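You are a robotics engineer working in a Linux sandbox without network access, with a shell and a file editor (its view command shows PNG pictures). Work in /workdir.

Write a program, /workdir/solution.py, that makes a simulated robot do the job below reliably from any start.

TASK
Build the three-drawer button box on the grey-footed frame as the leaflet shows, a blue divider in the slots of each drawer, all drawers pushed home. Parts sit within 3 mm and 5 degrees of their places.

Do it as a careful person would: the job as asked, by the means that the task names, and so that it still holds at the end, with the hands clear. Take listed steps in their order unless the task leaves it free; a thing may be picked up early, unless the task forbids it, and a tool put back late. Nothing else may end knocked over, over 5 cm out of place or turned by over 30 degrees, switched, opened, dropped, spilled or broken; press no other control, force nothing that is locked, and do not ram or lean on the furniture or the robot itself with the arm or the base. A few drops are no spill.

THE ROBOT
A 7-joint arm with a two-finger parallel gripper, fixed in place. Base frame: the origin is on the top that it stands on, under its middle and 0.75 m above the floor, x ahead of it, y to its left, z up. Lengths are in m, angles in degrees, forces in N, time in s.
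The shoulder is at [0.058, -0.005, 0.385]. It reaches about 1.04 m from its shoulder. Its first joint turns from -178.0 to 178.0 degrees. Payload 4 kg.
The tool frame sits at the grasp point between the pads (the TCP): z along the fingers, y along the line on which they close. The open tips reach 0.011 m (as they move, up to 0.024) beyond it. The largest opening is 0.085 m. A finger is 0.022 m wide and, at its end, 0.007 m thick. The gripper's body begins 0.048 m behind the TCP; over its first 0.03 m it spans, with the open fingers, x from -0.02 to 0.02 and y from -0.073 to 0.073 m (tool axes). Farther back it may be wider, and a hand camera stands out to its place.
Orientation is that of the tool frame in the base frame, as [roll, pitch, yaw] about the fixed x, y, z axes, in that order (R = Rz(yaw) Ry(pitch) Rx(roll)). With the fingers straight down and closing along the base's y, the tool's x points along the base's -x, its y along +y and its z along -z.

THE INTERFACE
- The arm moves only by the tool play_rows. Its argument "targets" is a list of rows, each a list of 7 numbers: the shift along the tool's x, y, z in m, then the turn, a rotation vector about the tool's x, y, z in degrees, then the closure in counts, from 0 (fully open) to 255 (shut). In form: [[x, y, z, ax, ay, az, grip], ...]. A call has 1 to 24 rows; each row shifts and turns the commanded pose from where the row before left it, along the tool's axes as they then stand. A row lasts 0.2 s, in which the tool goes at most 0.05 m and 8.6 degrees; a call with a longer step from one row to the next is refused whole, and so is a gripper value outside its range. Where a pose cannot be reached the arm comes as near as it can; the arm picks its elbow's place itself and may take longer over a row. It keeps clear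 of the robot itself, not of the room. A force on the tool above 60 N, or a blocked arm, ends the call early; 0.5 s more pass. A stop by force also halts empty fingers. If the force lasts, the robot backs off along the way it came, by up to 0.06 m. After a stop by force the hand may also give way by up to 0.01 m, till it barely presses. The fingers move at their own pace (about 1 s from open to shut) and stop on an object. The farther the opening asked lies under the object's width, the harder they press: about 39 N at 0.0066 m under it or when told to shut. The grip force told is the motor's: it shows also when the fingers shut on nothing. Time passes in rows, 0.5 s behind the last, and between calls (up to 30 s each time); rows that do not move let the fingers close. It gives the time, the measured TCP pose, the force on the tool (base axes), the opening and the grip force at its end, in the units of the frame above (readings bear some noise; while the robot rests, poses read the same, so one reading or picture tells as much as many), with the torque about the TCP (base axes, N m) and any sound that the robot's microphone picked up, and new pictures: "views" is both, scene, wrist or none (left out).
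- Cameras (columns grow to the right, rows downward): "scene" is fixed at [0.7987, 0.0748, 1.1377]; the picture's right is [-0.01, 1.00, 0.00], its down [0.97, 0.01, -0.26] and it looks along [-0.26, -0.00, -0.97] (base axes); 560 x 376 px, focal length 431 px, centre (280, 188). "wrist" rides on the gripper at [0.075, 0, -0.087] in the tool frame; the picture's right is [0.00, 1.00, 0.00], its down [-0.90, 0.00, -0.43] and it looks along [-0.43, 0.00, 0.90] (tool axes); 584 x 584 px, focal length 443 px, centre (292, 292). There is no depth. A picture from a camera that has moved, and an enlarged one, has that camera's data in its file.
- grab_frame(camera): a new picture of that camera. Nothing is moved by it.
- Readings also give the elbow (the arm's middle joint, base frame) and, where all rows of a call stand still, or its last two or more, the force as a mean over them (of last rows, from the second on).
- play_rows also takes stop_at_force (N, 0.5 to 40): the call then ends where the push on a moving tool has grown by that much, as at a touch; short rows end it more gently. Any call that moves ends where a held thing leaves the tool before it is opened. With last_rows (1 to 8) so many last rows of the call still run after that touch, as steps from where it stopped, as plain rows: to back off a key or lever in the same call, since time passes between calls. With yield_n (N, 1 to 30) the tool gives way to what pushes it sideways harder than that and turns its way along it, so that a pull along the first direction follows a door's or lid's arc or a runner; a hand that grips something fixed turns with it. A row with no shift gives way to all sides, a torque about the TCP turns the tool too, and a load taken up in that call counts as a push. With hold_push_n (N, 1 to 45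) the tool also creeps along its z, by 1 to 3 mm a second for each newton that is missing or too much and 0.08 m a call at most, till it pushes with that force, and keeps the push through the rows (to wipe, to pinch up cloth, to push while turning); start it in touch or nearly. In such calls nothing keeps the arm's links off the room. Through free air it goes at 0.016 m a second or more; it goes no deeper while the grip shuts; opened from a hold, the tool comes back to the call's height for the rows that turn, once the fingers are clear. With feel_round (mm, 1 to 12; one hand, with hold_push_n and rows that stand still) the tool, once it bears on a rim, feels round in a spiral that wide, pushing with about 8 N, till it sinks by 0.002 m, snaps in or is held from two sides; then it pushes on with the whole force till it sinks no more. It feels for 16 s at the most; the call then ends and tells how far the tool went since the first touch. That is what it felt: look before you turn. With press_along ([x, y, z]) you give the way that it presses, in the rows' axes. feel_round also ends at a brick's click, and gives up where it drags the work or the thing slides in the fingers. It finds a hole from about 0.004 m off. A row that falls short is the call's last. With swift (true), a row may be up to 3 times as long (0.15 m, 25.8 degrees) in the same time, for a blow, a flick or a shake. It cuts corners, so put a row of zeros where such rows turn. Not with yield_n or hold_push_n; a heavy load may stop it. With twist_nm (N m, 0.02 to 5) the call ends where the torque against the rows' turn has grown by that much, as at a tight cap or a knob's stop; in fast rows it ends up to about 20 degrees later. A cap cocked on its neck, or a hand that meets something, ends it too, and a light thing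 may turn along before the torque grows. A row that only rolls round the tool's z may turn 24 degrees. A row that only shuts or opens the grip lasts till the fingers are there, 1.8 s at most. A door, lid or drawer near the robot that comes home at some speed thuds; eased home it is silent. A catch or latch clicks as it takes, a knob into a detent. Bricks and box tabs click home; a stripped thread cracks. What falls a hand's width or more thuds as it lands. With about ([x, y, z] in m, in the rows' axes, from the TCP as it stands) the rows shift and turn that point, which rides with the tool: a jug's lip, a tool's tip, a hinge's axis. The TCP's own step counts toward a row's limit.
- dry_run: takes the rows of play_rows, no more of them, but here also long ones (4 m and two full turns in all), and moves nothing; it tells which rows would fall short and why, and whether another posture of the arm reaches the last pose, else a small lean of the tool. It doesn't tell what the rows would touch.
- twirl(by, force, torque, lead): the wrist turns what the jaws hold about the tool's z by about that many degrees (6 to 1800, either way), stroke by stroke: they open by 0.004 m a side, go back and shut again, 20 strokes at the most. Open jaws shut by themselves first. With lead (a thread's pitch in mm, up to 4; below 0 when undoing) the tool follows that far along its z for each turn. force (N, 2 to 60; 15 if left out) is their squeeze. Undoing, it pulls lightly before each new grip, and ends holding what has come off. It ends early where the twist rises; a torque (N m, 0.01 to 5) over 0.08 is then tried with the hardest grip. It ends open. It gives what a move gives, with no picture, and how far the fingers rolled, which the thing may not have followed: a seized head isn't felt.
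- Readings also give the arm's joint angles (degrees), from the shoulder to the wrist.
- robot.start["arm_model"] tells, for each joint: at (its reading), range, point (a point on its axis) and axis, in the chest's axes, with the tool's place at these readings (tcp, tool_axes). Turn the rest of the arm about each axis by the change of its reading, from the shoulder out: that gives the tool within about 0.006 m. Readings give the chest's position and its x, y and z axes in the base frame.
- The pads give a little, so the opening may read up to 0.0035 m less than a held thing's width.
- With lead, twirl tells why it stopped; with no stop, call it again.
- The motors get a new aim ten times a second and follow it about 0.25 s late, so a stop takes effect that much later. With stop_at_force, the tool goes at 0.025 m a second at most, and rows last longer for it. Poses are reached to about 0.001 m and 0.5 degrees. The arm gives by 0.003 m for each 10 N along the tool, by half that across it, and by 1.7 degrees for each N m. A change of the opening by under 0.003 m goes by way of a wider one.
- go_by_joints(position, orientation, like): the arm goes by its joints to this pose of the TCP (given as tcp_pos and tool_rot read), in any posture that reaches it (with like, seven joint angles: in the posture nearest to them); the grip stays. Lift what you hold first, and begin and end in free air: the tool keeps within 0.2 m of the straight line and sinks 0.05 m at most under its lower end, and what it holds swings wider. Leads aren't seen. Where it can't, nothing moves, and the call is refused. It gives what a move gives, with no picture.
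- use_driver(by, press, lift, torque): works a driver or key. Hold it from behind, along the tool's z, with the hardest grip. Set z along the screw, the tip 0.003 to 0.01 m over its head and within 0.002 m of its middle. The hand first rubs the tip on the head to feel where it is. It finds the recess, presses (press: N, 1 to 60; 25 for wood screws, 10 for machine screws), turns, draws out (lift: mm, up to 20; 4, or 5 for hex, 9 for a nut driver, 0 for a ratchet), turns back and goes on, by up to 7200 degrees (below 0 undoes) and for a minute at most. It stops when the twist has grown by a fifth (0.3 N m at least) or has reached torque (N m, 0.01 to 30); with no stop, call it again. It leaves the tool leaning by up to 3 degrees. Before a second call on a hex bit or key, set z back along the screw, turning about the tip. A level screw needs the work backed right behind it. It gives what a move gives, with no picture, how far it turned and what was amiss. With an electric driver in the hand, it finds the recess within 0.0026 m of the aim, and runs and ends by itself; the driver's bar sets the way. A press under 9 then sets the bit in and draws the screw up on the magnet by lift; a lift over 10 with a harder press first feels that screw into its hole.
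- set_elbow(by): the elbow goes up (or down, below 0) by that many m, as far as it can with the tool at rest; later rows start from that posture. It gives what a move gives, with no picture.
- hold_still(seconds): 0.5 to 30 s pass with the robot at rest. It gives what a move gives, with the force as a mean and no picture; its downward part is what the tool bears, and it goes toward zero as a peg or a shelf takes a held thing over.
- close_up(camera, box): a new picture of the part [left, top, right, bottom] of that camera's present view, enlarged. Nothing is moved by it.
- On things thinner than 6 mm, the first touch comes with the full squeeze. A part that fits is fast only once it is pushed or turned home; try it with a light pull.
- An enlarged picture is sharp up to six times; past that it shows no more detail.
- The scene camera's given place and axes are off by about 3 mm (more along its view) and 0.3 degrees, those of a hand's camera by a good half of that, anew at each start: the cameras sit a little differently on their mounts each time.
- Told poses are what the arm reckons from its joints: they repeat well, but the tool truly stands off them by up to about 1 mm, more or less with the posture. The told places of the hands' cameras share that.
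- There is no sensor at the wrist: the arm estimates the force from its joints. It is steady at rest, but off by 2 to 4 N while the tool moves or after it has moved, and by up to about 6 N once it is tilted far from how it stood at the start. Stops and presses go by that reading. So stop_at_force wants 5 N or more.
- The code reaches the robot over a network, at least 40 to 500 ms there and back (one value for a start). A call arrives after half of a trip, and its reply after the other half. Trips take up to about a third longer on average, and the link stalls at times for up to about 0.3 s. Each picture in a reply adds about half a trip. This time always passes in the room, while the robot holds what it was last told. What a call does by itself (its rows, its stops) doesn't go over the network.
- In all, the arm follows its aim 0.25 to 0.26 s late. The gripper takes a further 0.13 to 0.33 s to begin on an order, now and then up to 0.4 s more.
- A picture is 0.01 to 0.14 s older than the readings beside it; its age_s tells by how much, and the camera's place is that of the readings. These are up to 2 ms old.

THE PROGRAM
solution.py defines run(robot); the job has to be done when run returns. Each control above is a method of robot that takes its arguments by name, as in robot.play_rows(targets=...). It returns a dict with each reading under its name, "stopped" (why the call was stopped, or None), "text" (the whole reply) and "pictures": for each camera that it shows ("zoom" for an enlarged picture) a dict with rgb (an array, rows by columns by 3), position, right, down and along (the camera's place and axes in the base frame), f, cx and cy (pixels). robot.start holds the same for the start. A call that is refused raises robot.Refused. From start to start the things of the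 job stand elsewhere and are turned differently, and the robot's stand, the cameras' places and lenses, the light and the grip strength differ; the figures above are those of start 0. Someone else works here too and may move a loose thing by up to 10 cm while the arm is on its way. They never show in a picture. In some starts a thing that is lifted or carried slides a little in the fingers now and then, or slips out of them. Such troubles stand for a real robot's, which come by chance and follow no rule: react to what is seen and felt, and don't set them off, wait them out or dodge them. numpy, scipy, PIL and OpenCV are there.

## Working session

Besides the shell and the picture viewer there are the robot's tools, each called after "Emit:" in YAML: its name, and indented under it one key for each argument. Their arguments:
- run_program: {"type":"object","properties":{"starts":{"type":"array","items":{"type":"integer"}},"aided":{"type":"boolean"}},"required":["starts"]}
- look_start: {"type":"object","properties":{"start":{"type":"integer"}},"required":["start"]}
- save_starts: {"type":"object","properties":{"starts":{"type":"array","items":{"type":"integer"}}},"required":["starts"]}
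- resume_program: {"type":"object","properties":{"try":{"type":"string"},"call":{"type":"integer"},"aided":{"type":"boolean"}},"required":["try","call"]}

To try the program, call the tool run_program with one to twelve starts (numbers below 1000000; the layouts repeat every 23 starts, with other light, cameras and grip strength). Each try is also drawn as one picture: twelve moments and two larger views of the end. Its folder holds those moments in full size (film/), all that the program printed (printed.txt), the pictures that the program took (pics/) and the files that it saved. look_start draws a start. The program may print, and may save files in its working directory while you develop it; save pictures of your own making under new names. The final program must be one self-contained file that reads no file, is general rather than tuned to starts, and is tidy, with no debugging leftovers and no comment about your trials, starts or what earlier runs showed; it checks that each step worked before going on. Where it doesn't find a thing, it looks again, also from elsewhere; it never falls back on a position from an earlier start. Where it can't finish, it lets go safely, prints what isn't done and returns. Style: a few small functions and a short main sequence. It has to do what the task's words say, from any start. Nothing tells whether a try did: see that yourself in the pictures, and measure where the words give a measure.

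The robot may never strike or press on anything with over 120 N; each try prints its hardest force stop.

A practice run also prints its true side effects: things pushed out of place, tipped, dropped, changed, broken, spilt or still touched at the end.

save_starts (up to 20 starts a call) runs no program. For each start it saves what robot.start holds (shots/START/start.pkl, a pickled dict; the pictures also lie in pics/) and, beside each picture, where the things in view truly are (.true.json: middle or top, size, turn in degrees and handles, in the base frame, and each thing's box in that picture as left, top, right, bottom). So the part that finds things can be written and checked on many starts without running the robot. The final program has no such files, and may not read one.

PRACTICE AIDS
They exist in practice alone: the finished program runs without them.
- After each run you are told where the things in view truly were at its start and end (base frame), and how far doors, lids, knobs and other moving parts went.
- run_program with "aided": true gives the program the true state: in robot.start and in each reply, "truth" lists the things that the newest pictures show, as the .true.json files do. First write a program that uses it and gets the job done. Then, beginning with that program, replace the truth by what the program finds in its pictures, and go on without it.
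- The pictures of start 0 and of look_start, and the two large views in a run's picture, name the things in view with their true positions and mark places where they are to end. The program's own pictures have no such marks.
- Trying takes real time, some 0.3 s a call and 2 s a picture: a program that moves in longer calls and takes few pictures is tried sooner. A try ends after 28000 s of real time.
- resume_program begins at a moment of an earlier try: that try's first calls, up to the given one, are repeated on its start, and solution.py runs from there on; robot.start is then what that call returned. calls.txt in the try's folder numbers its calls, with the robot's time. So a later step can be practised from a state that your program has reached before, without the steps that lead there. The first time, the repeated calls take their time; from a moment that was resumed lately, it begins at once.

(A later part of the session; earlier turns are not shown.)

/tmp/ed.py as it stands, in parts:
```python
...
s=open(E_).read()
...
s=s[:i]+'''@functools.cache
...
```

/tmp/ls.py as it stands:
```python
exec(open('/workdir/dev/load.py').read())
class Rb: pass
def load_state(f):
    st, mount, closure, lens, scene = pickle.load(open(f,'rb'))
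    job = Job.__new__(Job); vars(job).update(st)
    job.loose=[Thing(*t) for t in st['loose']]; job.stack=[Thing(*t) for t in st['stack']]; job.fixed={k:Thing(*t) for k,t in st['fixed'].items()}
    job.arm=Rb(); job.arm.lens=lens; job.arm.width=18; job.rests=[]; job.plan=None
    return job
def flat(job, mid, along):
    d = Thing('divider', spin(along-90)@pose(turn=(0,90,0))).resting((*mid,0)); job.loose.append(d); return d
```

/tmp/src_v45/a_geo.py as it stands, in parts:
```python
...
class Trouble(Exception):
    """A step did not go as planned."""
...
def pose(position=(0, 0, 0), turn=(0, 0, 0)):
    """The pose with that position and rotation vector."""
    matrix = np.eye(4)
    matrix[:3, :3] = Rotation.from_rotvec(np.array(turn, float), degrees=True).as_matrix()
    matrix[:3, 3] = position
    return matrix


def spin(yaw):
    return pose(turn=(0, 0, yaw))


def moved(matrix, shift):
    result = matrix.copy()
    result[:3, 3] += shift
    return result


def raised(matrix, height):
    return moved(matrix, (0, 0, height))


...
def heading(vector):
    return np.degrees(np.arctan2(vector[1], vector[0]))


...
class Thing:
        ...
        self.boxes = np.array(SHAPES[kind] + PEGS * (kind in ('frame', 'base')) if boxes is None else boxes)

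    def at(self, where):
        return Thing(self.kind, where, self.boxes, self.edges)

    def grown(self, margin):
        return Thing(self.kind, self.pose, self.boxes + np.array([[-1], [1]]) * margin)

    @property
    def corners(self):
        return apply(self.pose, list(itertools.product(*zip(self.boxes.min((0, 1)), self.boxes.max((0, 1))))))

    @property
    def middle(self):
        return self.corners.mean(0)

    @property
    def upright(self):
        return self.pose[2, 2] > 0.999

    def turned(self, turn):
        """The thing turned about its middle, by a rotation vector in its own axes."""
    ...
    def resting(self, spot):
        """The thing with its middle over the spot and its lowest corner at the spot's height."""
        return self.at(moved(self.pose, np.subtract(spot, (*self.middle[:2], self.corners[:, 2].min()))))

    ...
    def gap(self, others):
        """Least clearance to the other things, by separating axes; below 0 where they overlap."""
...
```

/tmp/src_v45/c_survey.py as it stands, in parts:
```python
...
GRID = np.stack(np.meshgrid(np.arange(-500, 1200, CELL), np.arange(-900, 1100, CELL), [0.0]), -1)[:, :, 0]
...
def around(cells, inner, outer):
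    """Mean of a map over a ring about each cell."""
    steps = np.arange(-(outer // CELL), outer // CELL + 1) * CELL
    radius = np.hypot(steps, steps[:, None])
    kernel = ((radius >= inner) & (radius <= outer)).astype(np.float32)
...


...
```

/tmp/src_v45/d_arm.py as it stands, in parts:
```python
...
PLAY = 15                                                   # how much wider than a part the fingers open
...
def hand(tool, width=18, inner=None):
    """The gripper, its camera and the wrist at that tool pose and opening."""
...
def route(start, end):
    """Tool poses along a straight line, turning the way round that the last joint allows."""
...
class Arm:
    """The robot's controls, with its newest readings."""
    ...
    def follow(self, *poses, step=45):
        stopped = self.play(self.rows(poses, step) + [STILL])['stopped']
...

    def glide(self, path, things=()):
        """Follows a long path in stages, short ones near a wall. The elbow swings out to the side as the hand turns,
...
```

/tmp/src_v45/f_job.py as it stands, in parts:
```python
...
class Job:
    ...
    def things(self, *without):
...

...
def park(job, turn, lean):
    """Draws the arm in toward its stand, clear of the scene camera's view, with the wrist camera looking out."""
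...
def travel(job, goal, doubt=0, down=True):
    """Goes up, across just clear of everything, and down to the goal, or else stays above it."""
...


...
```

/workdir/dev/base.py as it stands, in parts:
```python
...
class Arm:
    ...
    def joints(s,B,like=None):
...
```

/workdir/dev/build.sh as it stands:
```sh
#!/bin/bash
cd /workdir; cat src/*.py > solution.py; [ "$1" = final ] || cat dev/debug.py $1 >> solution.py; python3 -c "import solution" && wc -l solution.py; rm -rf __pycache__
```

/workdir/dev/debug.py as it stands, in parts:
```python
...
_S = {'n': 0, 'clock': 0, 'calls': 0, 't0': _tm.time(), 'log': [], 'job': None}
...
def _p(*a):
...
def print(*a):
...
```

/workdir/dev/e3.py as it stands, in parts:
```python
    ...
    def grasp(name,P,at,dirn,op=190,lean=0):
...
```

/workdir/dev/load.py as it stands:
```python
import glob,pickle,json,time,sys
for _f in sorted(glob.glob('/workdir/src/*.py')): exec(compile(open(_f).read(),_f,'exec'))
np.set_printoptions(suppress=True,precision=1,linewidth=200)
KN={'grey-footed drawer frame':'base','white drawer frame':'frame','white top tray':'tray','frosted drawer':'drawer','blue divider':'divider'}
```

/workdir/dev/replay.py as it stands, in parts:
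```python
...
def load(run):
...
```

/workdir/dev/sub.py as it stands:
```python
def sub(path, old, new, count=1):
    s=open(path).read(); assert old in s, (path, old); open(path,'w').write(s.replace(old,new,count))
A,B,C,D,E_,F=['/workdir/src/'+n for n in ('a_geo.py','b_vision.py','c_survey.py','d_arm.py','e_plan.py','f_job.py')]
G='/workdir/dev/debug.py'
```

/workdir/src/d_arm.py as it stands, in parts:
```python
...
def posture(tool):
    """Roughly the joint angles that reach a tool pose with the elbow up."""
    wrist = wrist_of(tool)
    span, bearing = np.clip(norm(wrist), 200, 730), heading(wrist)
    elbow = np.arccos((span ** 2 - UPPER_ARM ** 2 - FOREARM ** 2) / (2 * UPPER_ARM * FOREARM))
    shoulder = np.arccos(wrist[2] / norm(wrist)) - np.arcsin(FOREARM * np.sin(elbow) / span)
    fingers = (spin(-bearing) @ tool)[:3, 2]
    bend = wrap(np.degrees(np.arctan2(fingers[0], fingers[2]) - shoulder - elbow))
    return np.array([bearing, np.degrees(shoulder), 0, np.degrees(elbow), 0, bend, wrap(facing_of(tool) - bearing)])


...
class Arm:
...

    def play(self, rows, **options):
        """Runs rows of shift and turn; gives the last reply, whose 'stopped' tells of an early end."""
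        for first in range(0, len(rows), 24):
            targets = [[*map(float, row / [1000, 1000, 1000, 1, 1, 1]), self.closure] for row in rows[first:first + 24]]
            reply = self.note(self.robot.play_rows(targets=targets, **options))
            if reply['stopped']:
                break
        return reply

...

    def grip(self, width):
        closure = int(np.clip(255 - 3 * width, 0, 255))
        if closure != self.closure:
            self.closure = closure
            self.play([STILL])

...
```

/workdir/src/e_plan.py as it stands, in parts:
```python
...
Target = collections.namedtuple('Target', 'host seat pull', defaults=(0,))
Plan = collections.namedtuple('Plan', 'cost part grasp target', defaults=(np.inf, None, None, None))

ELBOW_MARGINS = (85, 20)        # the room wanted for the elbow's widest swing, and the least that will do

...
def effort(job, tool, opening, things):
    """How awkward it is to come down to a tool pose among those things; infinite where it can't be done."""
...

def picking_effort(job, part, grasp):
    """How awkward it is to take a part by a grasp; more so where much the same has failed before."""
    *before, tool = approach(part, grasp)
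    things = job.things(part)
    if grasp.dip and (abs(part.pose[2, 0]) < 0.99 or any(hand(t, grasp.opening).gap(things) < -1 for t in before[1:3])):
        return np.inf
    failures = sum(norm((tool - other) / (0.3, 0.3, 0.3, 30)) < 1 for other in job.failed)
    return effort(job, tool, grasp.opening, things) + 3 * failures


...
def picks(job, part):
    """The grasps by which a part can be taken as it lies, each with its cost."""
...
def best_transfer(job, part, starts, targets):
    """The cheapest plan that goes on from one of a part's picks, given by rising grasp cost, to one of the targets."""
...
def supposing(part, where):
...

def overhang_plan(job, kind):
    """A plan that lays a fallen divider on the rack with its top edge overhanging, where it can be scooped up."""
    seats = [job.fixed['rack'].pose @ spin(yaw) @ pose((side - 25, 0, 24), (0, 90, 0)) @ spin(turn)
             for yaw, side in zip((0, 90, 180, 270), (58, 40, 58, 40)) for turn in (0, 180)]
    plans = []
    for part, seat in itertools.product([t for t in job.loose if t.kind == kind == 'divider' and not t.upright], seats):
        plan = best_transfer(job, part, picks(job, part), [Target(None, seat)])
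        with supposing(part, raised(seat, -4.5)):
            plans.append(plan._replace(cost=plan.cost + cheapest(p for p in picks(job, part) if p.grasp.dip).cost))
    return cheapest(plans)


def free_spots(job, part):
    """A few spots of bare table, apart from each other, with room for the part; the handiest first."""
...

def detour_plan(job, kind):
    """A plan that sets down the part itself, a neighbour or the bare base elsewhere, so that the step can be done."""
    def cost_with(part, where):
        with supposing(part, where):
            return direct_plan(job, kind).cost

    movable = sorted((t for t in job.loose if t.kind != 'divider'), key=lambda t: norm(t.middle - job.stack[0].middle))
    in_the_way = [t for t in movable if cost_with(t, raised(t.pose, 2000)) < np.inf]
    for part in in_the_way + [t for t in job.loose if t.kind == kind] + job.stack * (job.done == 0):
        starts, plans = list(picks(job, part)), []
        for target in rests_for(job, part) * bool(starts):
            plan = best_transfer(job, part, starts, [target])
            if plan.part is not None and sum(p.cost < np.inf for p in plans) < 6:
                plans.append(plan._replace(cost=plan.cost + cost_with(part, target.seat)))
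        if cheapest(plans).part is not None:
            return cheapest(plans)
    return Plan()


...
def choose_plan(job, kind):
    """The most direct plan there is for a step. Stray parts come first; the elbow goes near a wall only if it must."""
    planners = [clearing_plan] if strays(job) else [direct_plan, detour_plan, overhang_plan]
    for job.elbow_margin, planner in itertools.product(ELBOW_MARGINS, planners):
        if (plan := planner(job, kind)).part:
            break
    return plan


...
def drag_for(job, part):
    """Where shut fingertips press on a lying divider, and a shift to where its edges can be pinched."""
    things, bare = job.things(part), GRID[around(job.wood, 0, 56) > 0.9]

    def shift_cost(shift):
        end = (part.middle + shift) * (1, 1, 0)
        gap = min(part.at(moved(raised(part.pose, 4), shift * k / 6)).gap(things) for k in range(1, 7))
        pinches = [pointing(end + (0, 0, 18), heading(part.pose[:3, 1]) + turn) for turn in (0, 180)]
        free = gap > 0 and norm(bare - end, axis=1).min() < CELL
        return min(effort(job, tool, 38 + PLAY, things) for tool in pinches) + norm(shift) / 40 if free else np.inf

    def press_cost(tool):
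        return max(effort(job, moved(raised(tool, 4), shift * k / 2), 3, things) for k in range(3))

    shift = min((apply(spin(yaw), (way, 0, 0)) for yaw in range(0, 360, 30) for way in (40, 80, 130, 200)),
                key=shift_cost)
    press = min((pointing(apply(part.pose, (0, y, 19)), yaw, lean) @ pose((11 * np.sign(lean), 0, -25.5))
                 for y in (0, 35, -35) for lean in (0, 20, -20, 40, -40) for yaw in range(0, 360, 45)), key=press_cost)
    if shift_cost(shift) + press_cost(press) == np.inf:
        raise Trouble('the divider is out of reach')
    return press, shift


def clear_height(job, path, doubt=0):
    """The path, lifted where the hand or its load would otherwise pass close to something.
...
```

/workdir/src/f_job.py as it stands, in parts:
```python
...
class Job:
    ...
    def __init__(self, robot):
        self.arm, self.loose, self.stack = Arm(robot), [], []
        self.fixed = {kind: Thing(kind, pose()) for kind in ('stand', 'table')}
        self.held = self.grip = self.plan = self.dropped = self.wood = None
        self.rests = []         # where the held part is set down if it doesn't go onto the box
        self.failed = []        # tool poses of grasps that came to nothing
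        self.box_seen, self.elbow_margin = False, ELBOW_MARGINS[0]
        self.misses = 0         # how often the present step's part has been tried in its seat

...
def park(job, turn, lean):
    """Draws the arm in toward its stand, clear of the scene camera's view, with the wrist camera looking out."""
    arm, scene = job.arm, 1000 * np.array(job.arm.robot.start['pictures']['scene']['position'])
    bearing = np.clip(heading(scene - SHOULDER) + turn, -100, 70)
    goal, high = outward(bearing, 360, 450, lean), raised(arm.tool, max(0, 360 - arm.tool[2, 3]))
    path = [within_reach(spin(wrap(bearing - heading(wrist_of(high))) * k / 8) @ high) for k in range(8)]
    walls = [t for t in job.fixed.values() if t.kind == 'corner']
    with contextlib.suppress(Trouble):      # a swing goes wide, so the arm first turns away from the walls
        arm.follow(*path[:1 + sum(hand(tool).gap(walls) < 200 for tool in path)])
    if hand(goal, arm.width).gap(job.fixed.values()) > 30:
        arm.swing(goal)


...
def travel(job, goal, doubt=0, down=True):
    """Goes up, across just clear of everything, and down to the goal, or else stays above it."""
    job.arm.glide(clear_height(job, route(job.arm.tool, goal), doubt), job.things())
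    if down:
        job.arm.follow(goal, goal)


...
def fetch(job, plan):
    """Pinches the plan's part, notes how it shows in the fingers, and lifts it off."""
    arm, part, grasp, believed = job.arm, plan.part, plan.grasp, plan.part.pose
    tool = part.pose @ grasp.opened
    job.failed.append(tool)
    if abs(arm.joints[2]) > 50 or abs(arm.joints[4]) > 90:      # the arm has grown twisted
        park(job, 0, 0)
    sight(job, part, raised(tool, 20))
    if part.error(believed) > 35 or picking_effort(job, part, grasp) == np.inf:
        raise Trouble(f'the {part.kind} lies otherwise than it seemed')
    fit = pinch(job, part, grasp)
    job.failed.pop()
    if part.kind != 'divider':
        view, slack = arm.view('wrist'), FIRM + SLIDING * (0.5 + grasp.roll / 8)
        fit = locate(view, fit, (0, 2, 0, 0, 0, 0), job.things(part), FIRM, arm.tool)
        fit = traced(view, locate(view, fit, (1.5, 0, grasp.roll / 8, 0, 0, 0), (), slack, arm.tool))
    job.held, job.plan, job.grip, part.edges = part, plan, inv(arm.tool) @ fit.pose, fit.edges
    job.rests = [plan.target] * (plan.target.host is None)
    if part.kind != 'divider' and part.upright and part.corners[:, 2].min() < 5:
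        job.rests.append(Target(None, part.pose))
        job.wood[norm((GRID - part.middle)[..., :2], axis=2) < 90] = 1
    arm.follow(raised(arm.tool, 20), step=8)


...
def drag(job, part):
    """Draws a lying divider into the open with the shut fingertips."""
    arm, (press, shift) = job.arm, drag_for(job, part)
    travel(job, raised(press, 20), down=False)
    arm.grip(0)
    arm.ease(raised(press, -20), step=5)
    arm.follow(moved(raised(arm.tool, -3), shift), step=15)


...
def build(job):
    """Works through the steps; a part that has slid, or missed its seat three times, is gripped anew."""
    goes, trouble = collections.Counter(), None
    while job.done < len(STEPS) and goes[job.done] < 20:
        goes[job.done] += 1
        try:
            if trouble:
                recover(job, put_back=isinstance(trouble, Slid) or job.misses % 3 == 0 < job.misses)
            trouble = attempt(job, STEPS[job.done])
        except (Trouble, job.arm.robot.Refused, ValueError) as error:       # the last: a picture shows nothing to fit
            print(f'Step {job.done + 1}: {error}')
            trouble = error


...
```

```bash
cd /workdir; cat dev/xr.py; python3 - <<'E'
exec(open('/workdir/dev/sub.py').read())
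# wiping drag
sub(D, '''    def grip(self, width):''', '''    def wipe(self, shift):
        """Bears down on what lies just under the fingertips, and keeps that push along the shift."""
        rows = self.rows(6 * [self.tool] + 3 * [moved(self.tool, shift)], 12)
        self.play(rows, hold_push_n=12, press_along=(-self.tool[2, :3]).tolist())

    def grip(self, width):''')
sub(F, '''    arm.follow(moved(raised(arm.tool, -3), shift), step=15)
''', '''    arm.wipe(shift)
''')
# untwisting
sub(D, '''    def play(self, rows, **options):''', '''    @property
    def twisted(self):
        """Whether the elbow has swung far out or the wrist has flipped over, which soon brings joints to their ends."""
        return abs(self.joints[2]) > 62 or abs(self.joints[4]) > 100 or abs(self.joints[6]) > 172

    def play(self, rows, **options):''')
sub(F, '''    job.arm.glide(clear_height(job, route(job.arm.tool, goal), doubt), job.things())
''', '''    if job.arm.twisted:
        park(job, 0, 0)
    job.arm.glide(clear_height(job, route(job.arm.tool, goal), doubt), job.things())
''')
# turning plan
sub(E_, '''def overhang_plan(job, kind):
    """A plan that lays a fallen divider on the rack with its top edge overhanging, where it can be scooped up."""
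    seats = [job.fixed['rack'].pose @ spin(yaw) @ pose((side - 25, 0, 24), (0, 90, 0)) @ spin(turn)
             for yaw, side in zip((0, 90, 180, 270), (58, 40, 58, 40)) for turn in (0, 180)]
    plans = []
    for part, seat in itertools.product([t for t in job.loose if t.kind == kind == 'divider' and not t.upright], seats):
''', '''def fallen_dividers(job, kind):
    return [t for t in job.loose if t.kind == kind == 'divider' and not t.upright]


def overhang_plan(job, kind):
    """A plan that lays a fallen divider on the rack with its top edge overhanging, where it can be scooped up."""
    seats = [job.fixed['rack'].pose @ spin(yaw) @ pose((side - 25, 0, 24)) @ flat
             for yaw, side in zip((0, 90, 180, 270), (58, 40, 58, 40)) for flat in FLAT]
    plans = []
    for part, seat in itertools.product(fallen_dividers(job, kind), seats):
''')
sub(E_, '''ELBOW_MARGINS = (85, 20) ''', '''FLAT = [pose(turn=(0, 90, 0)) @ spin(turn) for turn in (0, 180)]        # a divider on either face, top edge toward x
ELBOW_MARGINS = (85, 20) ''')
sub(E_, '''def detour_plan(job, kind):''', '''def turning_plan(job, kind):
    """A plan that lays a fallen divider on bare table, turned so that it can go onto the rack from there."""
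    for part in fallen_dividers(job, kind):
        starts = list(picks(job, part))
        for spot, yaw, flat in itertools.product(free_spots(job, part) * bool(starts), range(0, 360, 45), FLAT):
            plan = best_transfer(job, part, starts, [Target(None, part.at(spin(yaw) @ flat).resting(spot).pose)])
            if plan.part:
                with supposing(part, plan.target.seat):
                    if overhang_plan(job, kind).part:
                        return plan
    return Plan()


def detour_plan(job, kind):''')
sub(E_, "[direct_plan, detour_plan, overhang_plan]", "[direct_plan, detour_plan, overhang_plan, turning_plan]")
E
cat > /tmp/t5.py <<'E'
exec(open('/tmp/ls.py').read())
job = load_state('/workdir/runs/047_start95/state317.pkl')
d = flat(job, (726,334), 177)
for k in range(3):
    t0=time.time(); p = choose_plan(job,'divider'); print(p.cost, p.grasp.width, p.grasp.dip, p.target.seat[:3,3], heading(p.target.seat[:3,1]), job.elbow_margin, time.time()-t0)
    d.pose = raised(p.target.seat, -4.5*(p.target.seat[2,3]>10))
E
python3 /tmp/t5.py
```

```text
# ---- practice only: goes on from a resumed moment
import json as _js
def run(robot):
    spec = _js.load(open('/workdir/dev/resume.json'))
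    first = _pk.load(open(f"/workdir/runs/{spec['run']}/log.pkl", 'rb'))[0]
    r = _Proxy(robot); now = robot.start; r.start = first
    job = Job(r); job.arm.note(now); job.arm.closure = spec.get('closure', 255); _S['job'] = job; _S['last'] = now
    if 'state' in spec:
        st, _, job.arm.closure, _, _ = _pk.load(open(f"/workdir/runs/{spec['run']}/state{spec['state']}.pkl", 'rb'))
        st.update(loose=[Thing(*t) for t in st['loose']], stack=[Thing(*t) for t in st['stack']], fixed={k: Thing(*t) for k, t in st['fixed'].items()}, dropped=st['dropped'] and Thing(*st['dropped']))
        vars(job).update(st)
    else:
        x, y, yaw = spec['base']
        job.stack = [Thing(k, pose()) for k in ['base', *STEPS[:spec['done']]]]; job.box_seen = True
        job.move(job.stack[0], pose((x, y, 8), (0, 0, yaw)))
        x, y, yaw = spec['rack']; job.fixed['rack'] = Thing('rack', pose((x, y, 0), (0, 0, yaw)))
    try:
        if 'pre' in spec: exec(spec['pre'], globals(), {'job': job, 'arm': job.arm})
        recover(job, False)
        build(job)
        job.arm.follow(within_reach(raised(job.arm.tool, 100)))
    finally:
        _p('END real', round(_tm.time() - _S['t0']), 'done', job.done)
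        _pk.dump((first, _S['log']), open('log.pkl', 'wb'))
4.526486255048195 38 0 [521.   92.    1.5] 90.0 85 4.1600282192230225
19.714334919533552 38 0 [714.9 479.8  23.2] 44.94701779539642 85 2.5435450077056885
17.14888089305284 3 16 [540.  92.   0.] 44.99999999999998 85 0.7009191513061523
```

```bash
cd /workdir; python3 - <<'E'
exec(open('/workdir/dev/sub.py').read())
sub(F, '''    if abs(arm.joints[2]) > 50 or abs(arm.joints[4]) > 90:      # the arm has grown twisted
        park(job, 0, 0)
''', '')
sub(F, '''    if hand(goal, arm.width).gap(job.fixed.values()) > 30:
''', '''    if arm.tool[2, 3] < 260:
        raise Trouble('the hand has not got up into free air')
    if hand(goal, arm.width).gap(job.fixed.values()) > 30:
''')
sub('/workdir/dev/xr.py', '''    spec = _js.load(open('/workdir/dev/resume.json'))
''', '''    spec = min(_js.load(open('/workdir/dev/resume.json')), key=lambda s: abs(s['clock'] - robot.start['clock']))
''')
open(G,'a').write('''_wipe0 = Arm.wipe
def _wipe(self, shift):
    a = self.tool[:3, 3]; _wipe0(self, shift); _p('   wipe', shift, 'went', self.tool[:3, 3] - a, _S['last']['force'], _S['last']['joint angles'])
Arm.wipe = _wipe
''')
import pickle, numpy as np
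start, log = pickle.load(open('/workdir/runs/047_start109/log.pkl','rb'))
for n in range(346, 364): print(n, log[n-1][0], log[n-1][2]['tcp_pos'], log[n-1][2]['joint angles'])
E
echo '[{"run":"047_start109","state":293,"clock":527},{"run":"047_start95","state":244,"clock":508}]' > dev/resume.json; dev/build.sh dev/xr.py
```

```text
346 play_rows [0.3844, 0.2509, 0.1951] [8.9, 53.5, -61.7, 99.1, -128.2, -75.4, 172.8]
347 set_elbow [0.3846, 0.251, 0.1954] [10.0, 51.8, -58.8, 99.2, -130.1, -73.4, 174.4]
348 play_rows [0.3928, 0.2523, 0.1945] [10.4, 83.5, -98.6, 98.9, -99.6, -117.4, 175.4]
349 set_elbow [0.3928, 0.2528, 0.195] [10.6, 83.4, -98.4, 98.9, -99.6, -117.4, 175.5]
350 play_rows [0.3919, 0.2521, 0.1948] [10.5, 83.3, -98.5, 99.7, -99.4, -117.2, 175.3]
351 play_rows [0.3919, 0.2521, 0.1949] [10.5, 83.3, -98.5, 99.7, -99.4, -117.2, 175.3]
352 play_rows [0.3919, 0.2521, 0.1949] [10.5, 83.3, -98.5, 99.7, -99.4, -117.2, 175.3]
353 play_rows [0.3894, 0.2525, 0.2178] [10.7, 80.7, -99.6, 98.9, -102.0, -117.9, 175.4]
354 play_rows [0.3894, 0.2524, 0.2174] [10.7, 80.7, -99.6, 98.8, -102.0, -118.0, 175.4]
355 play_rows [0.3888, 0.2518, 0.2304] [10.6, 78.5, -99.3, 98.5, -103.7, -117.5, 175.4]
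356 play_rows [0.3886, 0.252, 0.2301] [10.6, 78.5, -99.3, 98.5, -103.7, -117.5, 175.4]
357 play_rows [0.3871, 0.2524, 0.242] [10.7, 77.2, -99.8, 97.9, -105.0, -117.9, 175.6]
358 play_rows [0.3872, 0.2522, 0.2419] [10.7, 77.2, -99.8, 97.9, -105.0, -117.9, 175.6]
359 play_rows [0.3861, 0.2515, 0.2531] [10.5, 75.3, -99.7, 97.7, -106.4, -117.4, 175.3]
360 play_rows [0.386, 0.2518, 0.253] [10.5, 75.3, -99.7, 97.7, -106.4, -117.5, 175.3]
361 play_rows [0.384, 0.2517, 0.2641] [10.6, 74.1, -100.2, 97.1, -107.6, -117.9, 175.4]
362 play_rows [0.3841, 0.2516, 0.264] [10.6, 74.1, -100.2, 97.1, -107.6, -117.9, 175.4]
363 play_rows [0.3821, 0.2512, 0.2743] [10.4, 72.2, -99.9, 97.0, -109.0, -117.3, 175.2]
1772 solution.py
```

Emit:
resume_program:
  try: "047_start109"
  call: 293

```text
start 109: the program ran to its end; ended at 1312 s after 282 calls; force stops 0; side effects: none; picture: runs/048_start109/film.png
truly, at the start (base frame, m): grey-footed drawer frame middle [0.521, 0.209, 0.033], turned -179.0 degrees; white drawer frame middle [0.785, 0.395, 0.029], turned 88.0 degrees; white drawer frame middle [0.527, 0.373, 0.029], turned 86.0 degrees; white top tray middle [0.92, 0.179, 0.013], turned -9.0 degrees; frosted drawer middle [0.35, 0.142, 0.022], turned -98.0 degrees; blue divider middle [0.245, 0.202, 0.025], turned 180.0 degrees; frosted drawer middle [0.34, 0.379, 0.022], turned -154.0 degrees; blue divider middle [0.205, 0.202, 0.025], turned 180.0 degrees; frosted drawer middle [0.114, 0.368, 0.022], turned 83.0 degrees; blue divider middle [0.165, 0.202, 0.025], turned 180.0 degrees; leaflet middle [0.397, -0.084, 0.133], turned -171.0 degrees
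truly, at the end (base frame, m): grey-footed drawer frame middle [0.521, 0.202, 0.033], turned -179.0 degrees; white drawer frame middle [0.522, 0.204, 0.137], turned -179.0 degrees; white drawer frame middle [0.522, 0.204, 0.087], turned -179.0 degrees; white top tray middle [0.92, 0.179, 0.013], turned -9.0 degrees; frosted drawer middle [0.522, 0.214, 0.084], turned -179.0 degrees; frosted drawer middle [0.522, 0.214, 0.034], turned -179.0 degrees; frosted drawer middle [0.523, 0.214, 0.134], turned -179.0 degrees; blue divider middle [0.204, 0.235, 0.02], turned -90.0 degrees; leaflet middle [0.397, -0.084, 0.133], turned -171.0 degrees
No divider can be taken as things lie
No divider can be taken as things lie
No divider can be taken as things lie
No divider can be taken as things lie
No divider can be taken as things lie
No divider can be taken as things lie
No divider can be taken as things lie
No divider can be taken as things lie
No divider can be taken as things lie
No divider can be taken as things lie
No divider can be taken as things lie
No divider can be taken as things lie
No divider can be taken as things lie
No divider can be taken as things lie
No divider can be taken as things lie
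No divider can be taken as things lie
Step 8: the divider lies otherwise than it seemed
No divider can be taken as things lie
No divider can be taken as things lie
```

```bash
cd /workdir; grep -v "identify\|free \| in_hand\|attempt\|survey" runs/048_start109/dbg.txt | cut -c1-220 | head -70; tail -1 runs/048_start109/dbg.txt
```

```text
[   0.0 c0] recover put_back False w 18.0
[ 532.0 c5]    v2 fallen divider share 0.66 surplus 29 blue 0.00 mid [-239.1   43.2   72.3] low 18.0 up [-0.0, -1.0, 0.0]
[ 532.0 c6]    v3 fallen divider share 0.50 surplus -19 blue 0.00 mid [425.6  94.2 -28.6] low -51.0 up [-0.91, -0.29, 0.29]
[ 532.0 c7]    v4 fallen divider share 0.83 surplus 21 blue 0.00 mid [-304.1  -78.9  -24. ] low -43.0 up [-0.86, -0.16, 0.49]
[ 539.0 c9]    v6 fallen divider share 0.94 surplus 99 blue 0.80 mid [422.2 224.9  13.5] low 4.5 up [-0.99, -0.11, 0.08]
No divider can be taken as things lie
[ 554.1 c12]    v7 sight divider share 0.59 n 141 d [11.1  2.   7.6] [-0.46, -0.04, 0.02] [411.7 225.1   1.4] yaw -51.66 tilt -56.77,-6.32
[ 554.1 c12]    v7 fallen divider share 0.71 surplus 28 blue 0.99 mid [430.7 227.2  -1.5] low -3.1 up [-1.0, 0.0, -0.0]
[ 554.1 c12]    make_way error divider 121.5 [16.8  3.8 45.4] [179.3   9.8  -6.9]
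No divider can be taken as things lie
[ 564.4 c15]    v8 sight divider share 0.86 n 119 d [-2.1  1.1 -0.4] [0.01, 0.0, -0.03] [450.1 227.2   0.6] yaw -51.00 tilt -57.30,0.03
[ 564.4 c15]    v8 fallen divider share 0.91 surplus 100 blue 0.98 mid [431.1 226.3   5.5] low -1.5 up [-0.98, 0.03, -0.21]
[ 564.4 c15]    make_way error divider 12.6 [-11.    0.8   0.1] [-0.3 11.9  1.6]
No divider can be taken as things lie
[ 573.3 c18]    v9 sight divider share 0.90 n 220 d [ 0.2  0.  -0.3] [0.04, 0.01, 0.02] [450.  227.4   9.3] yaw -4.62 tilt -56.03,1.68
[ 573.3 c18]    v9 fallen divider share 0.91 surplus 101 blue 0.99 mid [431.4 226.3   5.5] low -1.5 up [-0.98, 0.03, -0.21]
[ 573.3 c18]    make_way error divider 0.4 [ 0.   0.  -0.3] [ 0.   0.2 -0. ]
[ 573.3 c18] drag [431.4 226.3   5.5] up [-1.   0.  -0.2] along -87
[ 587.8 c22]    elbow [87.9, 38.7, 41.5, 133.6, -50.1, -11.5, 172.9]
[ 597.3 c25]    STOP stopped in row 11: the force on the tool changed by as much  [-1.2, 1.3, 4.0] [0.422, 0.262, 0.0323] [75.4, 65.3, 22.4, 129.9, -31.2, -33.4, 140.6]
[ 597.3 c25]    ease 184 left [ -0.5  -0.8 -21.2] [ 0. -0.  0.] F [-1.2, 1.3, 4.0]
[ 600.9 c26]    wipe [-69.3  40.    0. ] went [-65.7  38.   -7.2] [4.0, -2.3, 11.0] [92.0, 67.5, 24.8, 128.0, -45.2, -25.5, 139.6]
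[ 604.4 c28]    elbow [105.6, 48.4, 47.3, 133.2, -53.9, -6.1, 160.6]
[ 606.4 c31]    v11 fallen divider share 0.96 surplus 111 blue 0.97 mid [431.7 226.6   6.2] low -0.5 up [-0.97, 0.02, -0.23]
No divider can be taken as things lie
[ 617.6 c33]    elbow [75.8, 37.4, 24.2, 103.8, 11.7, 51.8, 59.9]
[ 623.3 c36]    elbow [58.4, 29.0, 27.5, 113.6, -19.4, 42.2, 12.6]
[ 625.6 c38]    v12 sight divider share 0.85 n 220 d [-0.3 -0.1  0.4] [-0.52, 0.01, -0.07] [449.7 227.6  10.7] yaw -1.10 tilt -55.79,0.96
[ 625.6 c38]    v12 fallen divider share 0.87 surplus 48 blue 0.99 mid [431.3 226.5   1.3] low -0.3 up [-1.0, 0.0, -0.0]
[ 625.6 c38]    make_way error divider 10.1 [ 9.  -0.1  2. ] [ -0.4 -13.1  -0.9]
No divider can be taken as things lie
[ 636.0 c41]    v13 sight divider share 0.85 n 119 d [0.3 0.1 0. ] [0.03, 0.0, 0.02] [450.3 227.3   1. ] yaw -83.34 tilt -57.30,0.06
[ 636.0 c41]    v13 fallen divider share 0.85 surplus 47 blue 0.99 mid [431.3 226.4   1. ] low -0.5 up [-1.0, 0.0, -0.0]
[ 636.0 c41]    make_way error divider 0.3 [0.2 0.1 0. ] [ 0. -0. -0.]
[ 636.0 c41] drag [431.3 226.4   1. ] up [-1.  0. -0.] along -87
[ 650.2 c45]    elbow [89.3, 40.2, 44.0, 133.8, -38.6, -10.3, 161.3]
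[ 658.1 c47]    STOP stopped in row 10: the force on the tool changed by as much  [0.0, -0.3, 2.5] [0.4221, 0.2622, 0.0324] [75.8, 65.3, 23.2, 130.0, -29.7, -33.0, 139.3]
[ 658.1 c47]    ease 184 left [ -0.5  -0.9 -24.8] [ 0.1 -0.2  0.2] F [0.0, -0.3, 2.5]
[ 661.6 c48]    wipe [-69.3  40.    0. ] went [-66.3  37.7  -7.4] [5.4, -3.0, 10.6] [92.6, 67.7, 25.6, 128.1, -43.7, -25.0, 138.1]
[ 665.0 c50]    elbow [105.5, 48.6, 47.2, 132.8, -57.6, -5.7, 164.0]
[ 666.9 c53]    v15 fallen divider share 0.94 surplus 107 blue 0.97 mid [431.8 226.7   5.7] low -1.0 up [-0.97, 0.02, -0.23]
No divider can be taken as things lie
[ 680.0 c55]    elbow [75.9, 37.2, 24.4, 104.4, 11.5, 50.9, 60.5]
[ 685.7 c58]    elbow [57.1, 28.7, 25.8, 114.1, -18.6, 41.1, 11.7]
[ 688.0 c60]    v16 sight divider share 0.87 n 220 d [-0.4 -0.   0.9] [-0.68, -0.0, -0.1] [449.4 227.5  10.2] yaw -1.71 tilt -55.79,1.09
[ 688.0 c60]    v16 fallen divider share 0.87 surplus 93 blue 0.99 mid [430.9 226.5   5.5] low -1.6 up [-0.98, 0.03, -0.22]
[ 688.0 c60]    make_way error divider 1.8 [ 0.1 -0.1  1. ] [-0.8 -0.4  0.3]
[ 688.0 c60] drag [430.9 226.5   5.5] up [-1.   0.  -0.2] along -87
[ 702.5 c64]    elbow [90.5, 40.1, 45.2, 133.3, -43.7, -9.2, 166.3]
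[ 710.6 c66]    STOP stopped in row 11: the force on the tool changed by as much  [-0.6, 1.9, 2.7] [0.4216, 0.2621, 0.0323] [76.2, 65.4, 23.5, 129.8, -29.9, -32.6, 139.1]
[ 710.6 c66]    ease 184 left [ -0.5  -0.7 -21.1] [-0.  -0.1  0.1] F [-0.6, 1.9, 2.7]
[ 714.2 c67]    wipe [-69.3  40.    0. ] went [-65.5  36.5  -7.3] [6.6, -3.0, 13.0] [92.3, 67.7, 25.4, 128.4, -43.3, -25.5, 137.4]
[ 717.9 c69]    elbow [101.9, 46.3, 41.4, 133.2, -66.7, -10.6, 173.5]
[ 719.9 c72]    v18 fallen divider share 0.96 surplus 111 blue 0.97 mid [431.6 226.9   5.8] low -0.8 up [-0.97, 0.02, -0.23]
No divider can be taken as things lie
[ 719.9 c72] park (0, 0)
[ 743.5 c77]    v19 sight divider share 0.85 n 220 d [-0.5 -0.   0.7] [-0.65, 0.02, -0.06] [449.3 227.7  10.4] yaw -1.36 tilt -55.80,0.97
[ 743.5 c77]    v19 fallen divider share 0.86 surplus 90 blue 0.99 mid [430.8 226.7   5.8] low -1.2 up [-0.98, 0.02, -0.22]
[ 743.5 c77]    make_way error divider 1.6 [-0.  -0.1  0.8] [-0.8 -0.3  0.4]
[ 743.5 c77] drag [430.8 226.7   5.8] up [-1.   0.  -0.2] along -87
[ 750.1 c79]    elbow [74.0, 31.5, 27.3, 133.4, -63.7, -12.4, 17.0]
[ 759.3 c82]    STOP stopped in row 11: the force on the tool changed by as much  [-0.7, 0.9, 3.5] [0.4207, 0.2612, 0.0323] [63.4, 63.0, 6.6, 129.4, -45.2, -42.7, -19.8]
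[ 759.3 c82]    ease 183 left [  0.5   0.4 -20.8] [ 0.4 -0.1 -0.2] F [-0.7, 0.9, 3.5]
[ 762.9 c83]    wipe [-69.3  40.    0. ] went [-63.8  37.6  -7.2] [6.5, -3.9, 12.8] [76.0, 64.5, 4.4, 127.5, -60.2, -42.0, -18.8]
[ 766.8 c87]    v21 fallen divider share 0.97 surplus 103 blue 0.98 mid [430.2 227.4   7.5] low 2.1 up [-0.98, -0.0, -0.21]
No divider can be taken as things lie
[ 779.9 c90]    elbow [22.1, 29.3, -22.8, 112.9, -163.4, -40.8, 157.0]
[ 782.2 c92]    v22 sight divider share 0.85 n 220 d [ 1.3  0.4 -0.9] [0.06, 0.15, 0.33] [450.  227.9  10.3] yaw 1.15 tilt -56.04,0.27
[ 782.2 c92]    v22 fallen divider share 0.90 surplus 100 blue 0.99 mid [431.4 227.2   5.9] low -1.0 up [-0.98, 0.02, -0.22]
[ 782.2 c92]    make_way error divider 3.5 [ 1.5  0.2 -0.8] [-0.2  0.9  1.3]
[1312.2 c282] END real 1268 done 7
```

View /workdir/runs/048_start109/film.png

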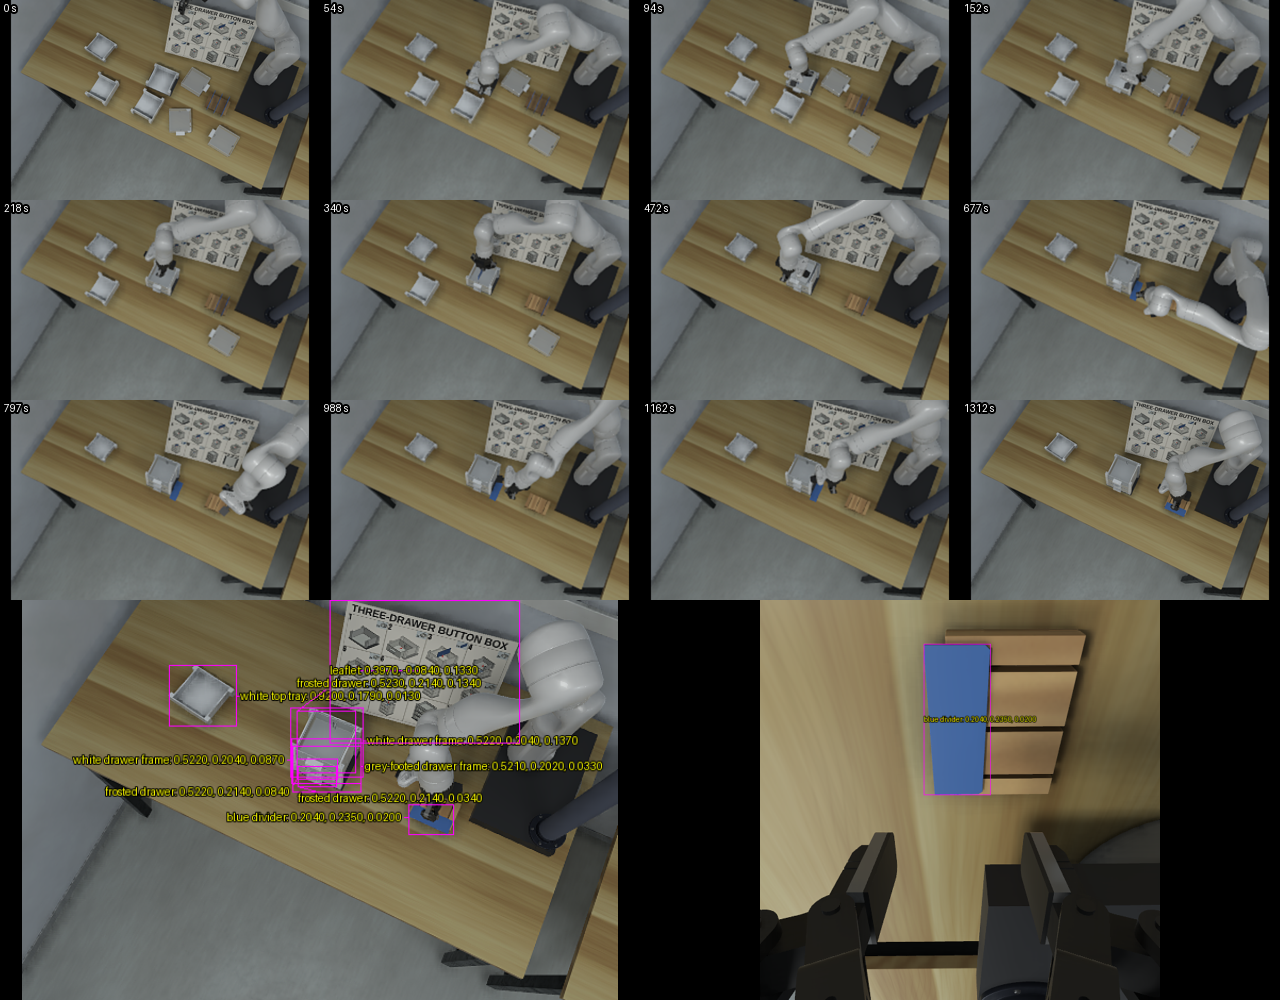

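```bash
cd /workdir; grep "drag \|wipe\|fetch div\|park\|let_go" runs/048_start109/dbg.txt | cut -c1-200 | tail -32; cat > /tmp/t4.py <<'E'
exec(open('/workdir/dev/load.py').read())
start, log = pickle.load(open(f'/workdir/runs/048_start109/log.pkl','rb'))
for n,(name,kw,r) in enumerate(log):
    if 'hold_push_n' in kw:
        T = Rotation.from_euler('xyz', r['tool_rot'], degrees=True).as_matrix()
        print(n+1, 1000*np.array(log[n-1][2]['tcp_pos']), 1000*np.array(r['tcp_pos']), 'z', np.round(T[:,2],2).tolist(), 'y', np.round(T[:,1],2).tolist(), r['force'])
print(r['text'])
E
python3 /tmp/t4.py; grep -h -A12 "drag \[" runs/0[2-4]*/dbg.txt | grep -c "drag \["; grep -l "drag \[" runs/*/dbg.txt
```

```text
[ 762.9 c83]    wipe [-69.3  40.    0. ] went [-63.8  37.6  -7.2] [6.5, -3.9, 12.8] [76.0, 64.5, 4.4, 127.5, -60.2, -42.0, -18.8]
[ 782.2 c92] drag [431.4 227.2   5.9] up [-1.   0.  -0.2] along -88
[ 782.2 c92] park (0, 0)
[ 817.9 c101]    wipe [-69.3  40.    0. ] went [-65.7  38.   -7.1] [6.6, -3.4, 11.7] [75.8, 64.3, 4.2, 127.6, -59.8, -41.9, -18.9]
[ 837.0 c110] drag [431.3 227.4   5.1] up [-1.   0.  -0.2] along -88
[ 837.0 c110] park (0, 0)
[ 870.2 c118]    wipe [-69.3  40.    0. ] went [-65.2  38.3  -7. ] [7.1, -3.5, 10.9] [70.5, 64.5, -2.8, 127.0, 117.2, 47.7, -13.6]
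[ 870.2 c118] park (0, 0)
[ 902.0 c131] drag [431.1 227.5   5.4] up [-1.   0.  -0.2] along -88
[ 923.1 c137]    wipe [-69.3  40.    0. ] went [-64.4  37.3  -7.1] [6.6, -4.8, 14.0] [70.2, 64.5, -2.8, 127.0, 117.5, 47.9, -13.4]
[ 923.1 c137] park (0, 0)
[ 954.6 c150] drag [430.9 227.9   5.9] up [-1.   0.  -0.2] along -88
[ 974.0 c156]    wipe [-69.3  40.    0. ] went [-64.5  38.3  -6.8] [5.4, -3.2, 13.9] [75.2, 64.3, 3.6, 127.4, -60.0, -42.4, -18.0]
[ 993.3 c165] drag [431.3 228.3   5.5] up [-1.   0.  -0.2] along -88
[ 993.3 c165] park (0, 0)
[1023.6 c171]    wipe [-69.3  40.    0. ] went [-63.4  39.3  -8.2] [8.3, -4.8, 12.6] [61.7, 72.9, 5.2, 69.1, 16.0, 74.1, 21.5]
[1040.1 c178] drag [430.  228.7   6. ] up [-1.   0.  -0.2] along -88
[1060.8 c185]    wipe [-69.3  40.    0. ] went [-65.9  38.3  -7.1] [4.1, -2.8, 11.6] [73.5, 64.3, 0.9, 127.1, -61.7, -44.5, -15.9]
[1080.1 c194] drag [429.8 229.5   5.7] up [-1.   0.  -0.2] along -88
[1080.1 c194] park (0, 0)
[1112.2 c200]    wipe [-69.3  40.    0. ] went [-64.   39.   -7.7] [8.5, -4.1, 12.6] [61.7, 72.9, 4.5, 69.1, 16.6, 74.2, 21.1]
[1128.4 c207] drag [429.4 229.6   5.5] up [-1.   0.  -0.2] along -89
[1146.9 c212]    wipe [-69.3  40.    0. ] went [-63.3  38.   -7.5] [7.0, -4.4, 13.2] [60.9, 72.9, 3.0, 69.0, 17.8, 74.5, 20.2]
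[1164.7 c219] drag [427.1 230.1   1.7] up [-1.  0.  0.] along -88
[1185.0 c225]    wipe [-34.6 -20.    0. ] went [-32.2 -19.1  -0.8] [3.5, 2.9, 12.8] [61.0, 66.2, -2.5, 134.6, 132.6, 55.0, -21.9]
[1185.0 c225] park (0, 0)
[1204.2 c237] park (0, 25)
[1216.8 c241] fetch divider [406.6 210.8   4.3] yaw -79.23 tilt -57.30,0.23 at [-20.3   0.   19. ] down [ 0. -0. -1.] roll 0 w 38 dip 0 cost 13.3 joints [ 66.9 -11.4  -2.1 113.6  -1.   52.8   1.2] DET
[1248.0 c254] drag [396.5 211.3   1.8] up [-1.  0.  0.] along -86
[1265.7 c260]    wipe [-69.3  40.    0. ] went [-67.4  39.6  -0.5] [4.7, -1.2, 11.2] [71.1, 55.6, 20.9, 124.7, 23.4, 6.9, 53.0]
[1281.8 c268] fetch divider [352.  250.4   1.6] yaw -52.44 tilt -57.30,0.23 at [-22.3  -3.6  19. ] down [ 0.  -0.3 -1. ] roll 0 w 38 dip 0 cost 12.3 joints [ 52.3  40.3  14.9 122.1 -28.1  20.8  27.8] 
[1309.5 c280] let_go [204.4 216.6  22.4] yaw -138.90 tilt -57.29,0.37 joints [ 51.4  49.6   7.2 129.  -52.8  20.2   6.1] ideal [ 46.6  49.7   0.  127.8   0.   13.2 -46.8]
26 [422.  262.   32.3] [356.3 300.   25.1] z [0.65, -0.01, -0.76] y [0.01, 1.0, -0.0] [4.0, -2.3, 11.0]
48 [422.1 262.2  32.4] [355.8 299.9  25. ] z [0.65, -0.01, -0.76] y [0.01, 1.0, -0.0] [5.4, -3.0, 10.6]
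67 [421.6 262.1  32.3] [356.1 298.6  25. ] z [0.65, -0.0, -0.76] y [0.01, 1.0, 0.0] [6.6, -3.0, 13.0]
83 [420.7 261.2  32.3] [356.9 298.8  25.1] z [0.66, -0.01, -0.75] y [-0.01, -1.0, 0.0] [6.5, -3.9, 12.8]
101 [421.3 261.7  32.2] [355.6 299.7  25.1] z [0.65, -0.0, -0.76] y [-0.01, -1.0, -0.0] [6.6, -3.4, 11.7]
118 [421.5 262.   32.3] [356.3 300.3  25.3] z [0.66, -0.01, -0.75] y [0.01, 1.0, -0.0] [7.1, -3.5, 10.9]
137 [422.  261.7  32.5] [357.6 299.   25.4] z [0.66, -0.01, -0.75] y [0.01, 1.0, -0.0] [6.6, -4.8, 14.0]
156 [421.2 262.6  32.1] [356.7 300.9  25.3] z [0.65, -0.0, -0.76] y [-0.0, -1.0, 0.0] [5.4, -3.2, 13.9]
171 [430.8 272.   33.6] [367.4 311.3  25.4] z [0.01, -0.65, -0.76] y [1.0, -0.0, 0.01] [8.3, -4.8, 12.6]
185 [421.  263.3  32.2] [355.1 301.6  25.1] z [0.65, -0.0, -0.76] y [-0.01, -1.0, -0.0] [4.1, -2.8, 11.6]
200 [429.7 273.6  33. ] [365.7 312.6  25.3] z [0.01, -0.65, -0.76] y [1.0, 0.0, 0.01] [8.5, -4.1, 12.6]
212 [428.2 275.3  32.9] [364.9 313.3  25.4] z [0.01, -0.65, -0.76] y [1.0, 0.0, 0.01] [7.0, -4.4, 13.2]
225 [417.5 265.5  28.5] [385.3 246.4  27.7] z [0.65, 0.01, -0.76] y [-0.0, 1.0, 0.01] [3.5, 2.9, 12.8]
260 [400.6 174.8  29. ] [333.2 214.4  28.5] z [0.25, -0.25, -0.94] y [0.71, 0.7, 0.0] [4.7, -1.2, 11.2]
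clock: 1312.2
tcp_pos: [0.2087, 0.2355, 0.1441]
tool_rot: [179.6, 14.9, -0.3]
force: [-0.6, 0.7, -0.2]
ft_torque: [-0.34, -0.13, -0.27]
gripper_width: 0.0536
grasp_force: 0.1
joint angles: [61.9, 33.4, 21.6, 128.9, -37.0, 37.3, -9.5]
elbow: [0.175, 0.2029, 0.735]
joints allow a turn about the tool's z of: [200.0, -300.0]
chest position: [0.0, -0.0001, 0.3849]
chest axes: [[1.0, 0.0, 0.0], [0.0, 1.0, 0.0], [0.0, 0.0, 1.0]]
36
runs/044_start57/dbg.txt
runs/047_start109/dbg.txt
runs/047_start95/dbg.txt
runs/048_start109/dbg.txt
```

```bash
cd /workdir; python3 - <<'E'
exec(open('/workdir/dev/sub.py').read())
sub(E_, '''def picking_effort(job, part, grasp):''', '''def failures(job, where):
    return sum(norm((where - other) / (0.3, 0.3, 0.3, 30)) < 1 for other in job.failed)


def picking_effort(job, part, grasp):''')
sub(E_, '''    failures = sum(norm((tool - other) / (0.3, 0.3, 0.3, 30)) < 1 for other in job.failed)
    return effort(job, tool, grasp.opening, things) + 3 * failures
''', '''    return effort(job, tool, grasp.opening, things) + 3 * failures(job, tool)
''')
sub(E_, '''    """Where shut fingertips press on a lying divider, and a shift to where its edges can be pinched."""
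    things, bare = job.things(part), GRID[around(job.wood, 0, 56) > 0.9]
''', '''    """Where shut fingertips press on a lying divider, and a shift to where its edges can be pinched.
    Down a slant the fingertips would only slide off."""
    things, bare = job.things(part), GRID[around(job.wood, 0, 56) > 0.9]
    downhill = part.pose[:3, 0] * np.sign(part.pose[2, 0])
''')
sub(E_, '''        return min(effort(job, tool, 38 + PLAY, things) for tool in pinches) + norm(shift) / 40 if free else np.inf
''', '''        cost = norm(shift) / 40 + 60 * max(0, downhill @ shift) / norm(shift) + 4 * failures(job, pose(shift))
        return cost + min(effort(job, tool, 38 + PLAY, things) for tool in pinches) if free else np.inf
''')
sub(F, '''    travel(job, raised(press, 20), down=False)
    arm.grip(0)
''', '''    job.failed.append(pose(shift))      # should it be needed again, another way is tried
    travel(job, raised(press, 20), down=False)
    arm.grip(0)
''')
sub(F, "# tool poses of grasps that came to nothing", "# tool poses of grasps, and shifts of drags, that came to nothing")
sub(F, "goes[job.done] < 20", "goes[job.done] < 25")
E
cat > /tmp/t5.py <<'E'
exec(open('/tmp/ls.py').read())
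import cProfile, pstats
job = load_state('/workdir/runs/048_start109/state15.pkl')
d=[t for t in job.loose if t.kind=='divider'][0]; print(d.middle, d.pose[2,:3], [t.kind for t in job.loose])
pr=cProfile.Profile(); pr.enable(); p = choose_plan(job,'divider'); pr.disable(); pstats.Stats(pr).sort_stats('cumtime').print_stats(14)
for k in range(4):
    t0=time.time(); press, shift = drag_for(job, d); print(press[:3,3], press[:3,2], shift, time.time()-t0); job.failed.append(pose(shift))
E
python3 /tmp/t5.py | cut -c1-150
```

```text
[431.1 226.3   5.5] [-1.   0.  -0.2] ['tray', 'divider']
         4398147 function calls (4350627 primitive calls) in 6.567 seconds

   Ordered by: cumulative time
   List reduced from 160 to 14 due to restriction <14>

   ncalls  tottime  percall  cumtime  percall filename:lineno(function)
        1    0.000    0.000    6.568    6.568 /workdir/src/e_plan.py:242(choose_plan)
      324    0.056    0.000    6.362    0.020 /workdir/src/e_plan.py:114(picks)
    63920    0.189    0.000    5.939    0.000 /workdir/src/e_plan.py:77(picking_effort)
        2    0.001    0.000    4.890    2.445 /workdir/src/e_plan.py:159(overhang_plan)
     7022    1.123    0.000    4.032    0.001 /workdir/src/a_geo.py:173(gap)
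    62264    0.029    0.000    3.756    0.000 /workdir/src/e_plan.py:64(effort)
       24    0.000    0.000    3.550    0.148 /workdir/src/e_plan.py:134(cheapest)
       20    0.000    0.000    3.216    0.161 /workdir/src/e_plan.py:122(best_transfer)
71504/23984    0.015    0.000    3.070    0.000 {built-in method builtins.min}
     4224    0.007    0.000    3.064    0.001 /workdir/src/e_plan.py:69(<genexpr>)
      100    0.001    0.000    2.611    0.026 /workdir/src/e_plan.py:167(<genexpr>)
   122636    1.184    0.000    1.666    0.000 /workdir/src/a_geo.py:186(shadows)
        4    0.000    0.000    0.939    0.235 /workdir/src/e_plan.py:151(direct_plan)
        8    0.000    0.000    0.939    0.117 /workdir/src/e_plan.py:152(<genexpr>)


[421.1 261.2  31.1] [ 0.6  0.  -0.8] [-40.   69.3   0. ] 1.0551502704620361
[421.1 261.2  31.1] [ 0.6  0.  -0.8] [-65.  112.6   0. ] 0.9798364639282227
[421.1 261.2  31.1] [ 0.6  0.  -0.8] [-100.   173.2    0. ] 0.9714016914367676Traceback (most recent call last):
  File "/tmp/t5.py", line 7, in <module>
    t0=time.time(); press, shift = drag_for(job, d); print(press[:3,3], press[:3,2], shift, time.time()-t0); job.failed.append(pose(shift))
                                   ~~~~~~~~^^^^^^^^
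  File "/workdir/src/e_plan.py", line 293, in drag_for
    raise Trouble('the divider is out of reach')
Trouble: the divider is out of reach
```

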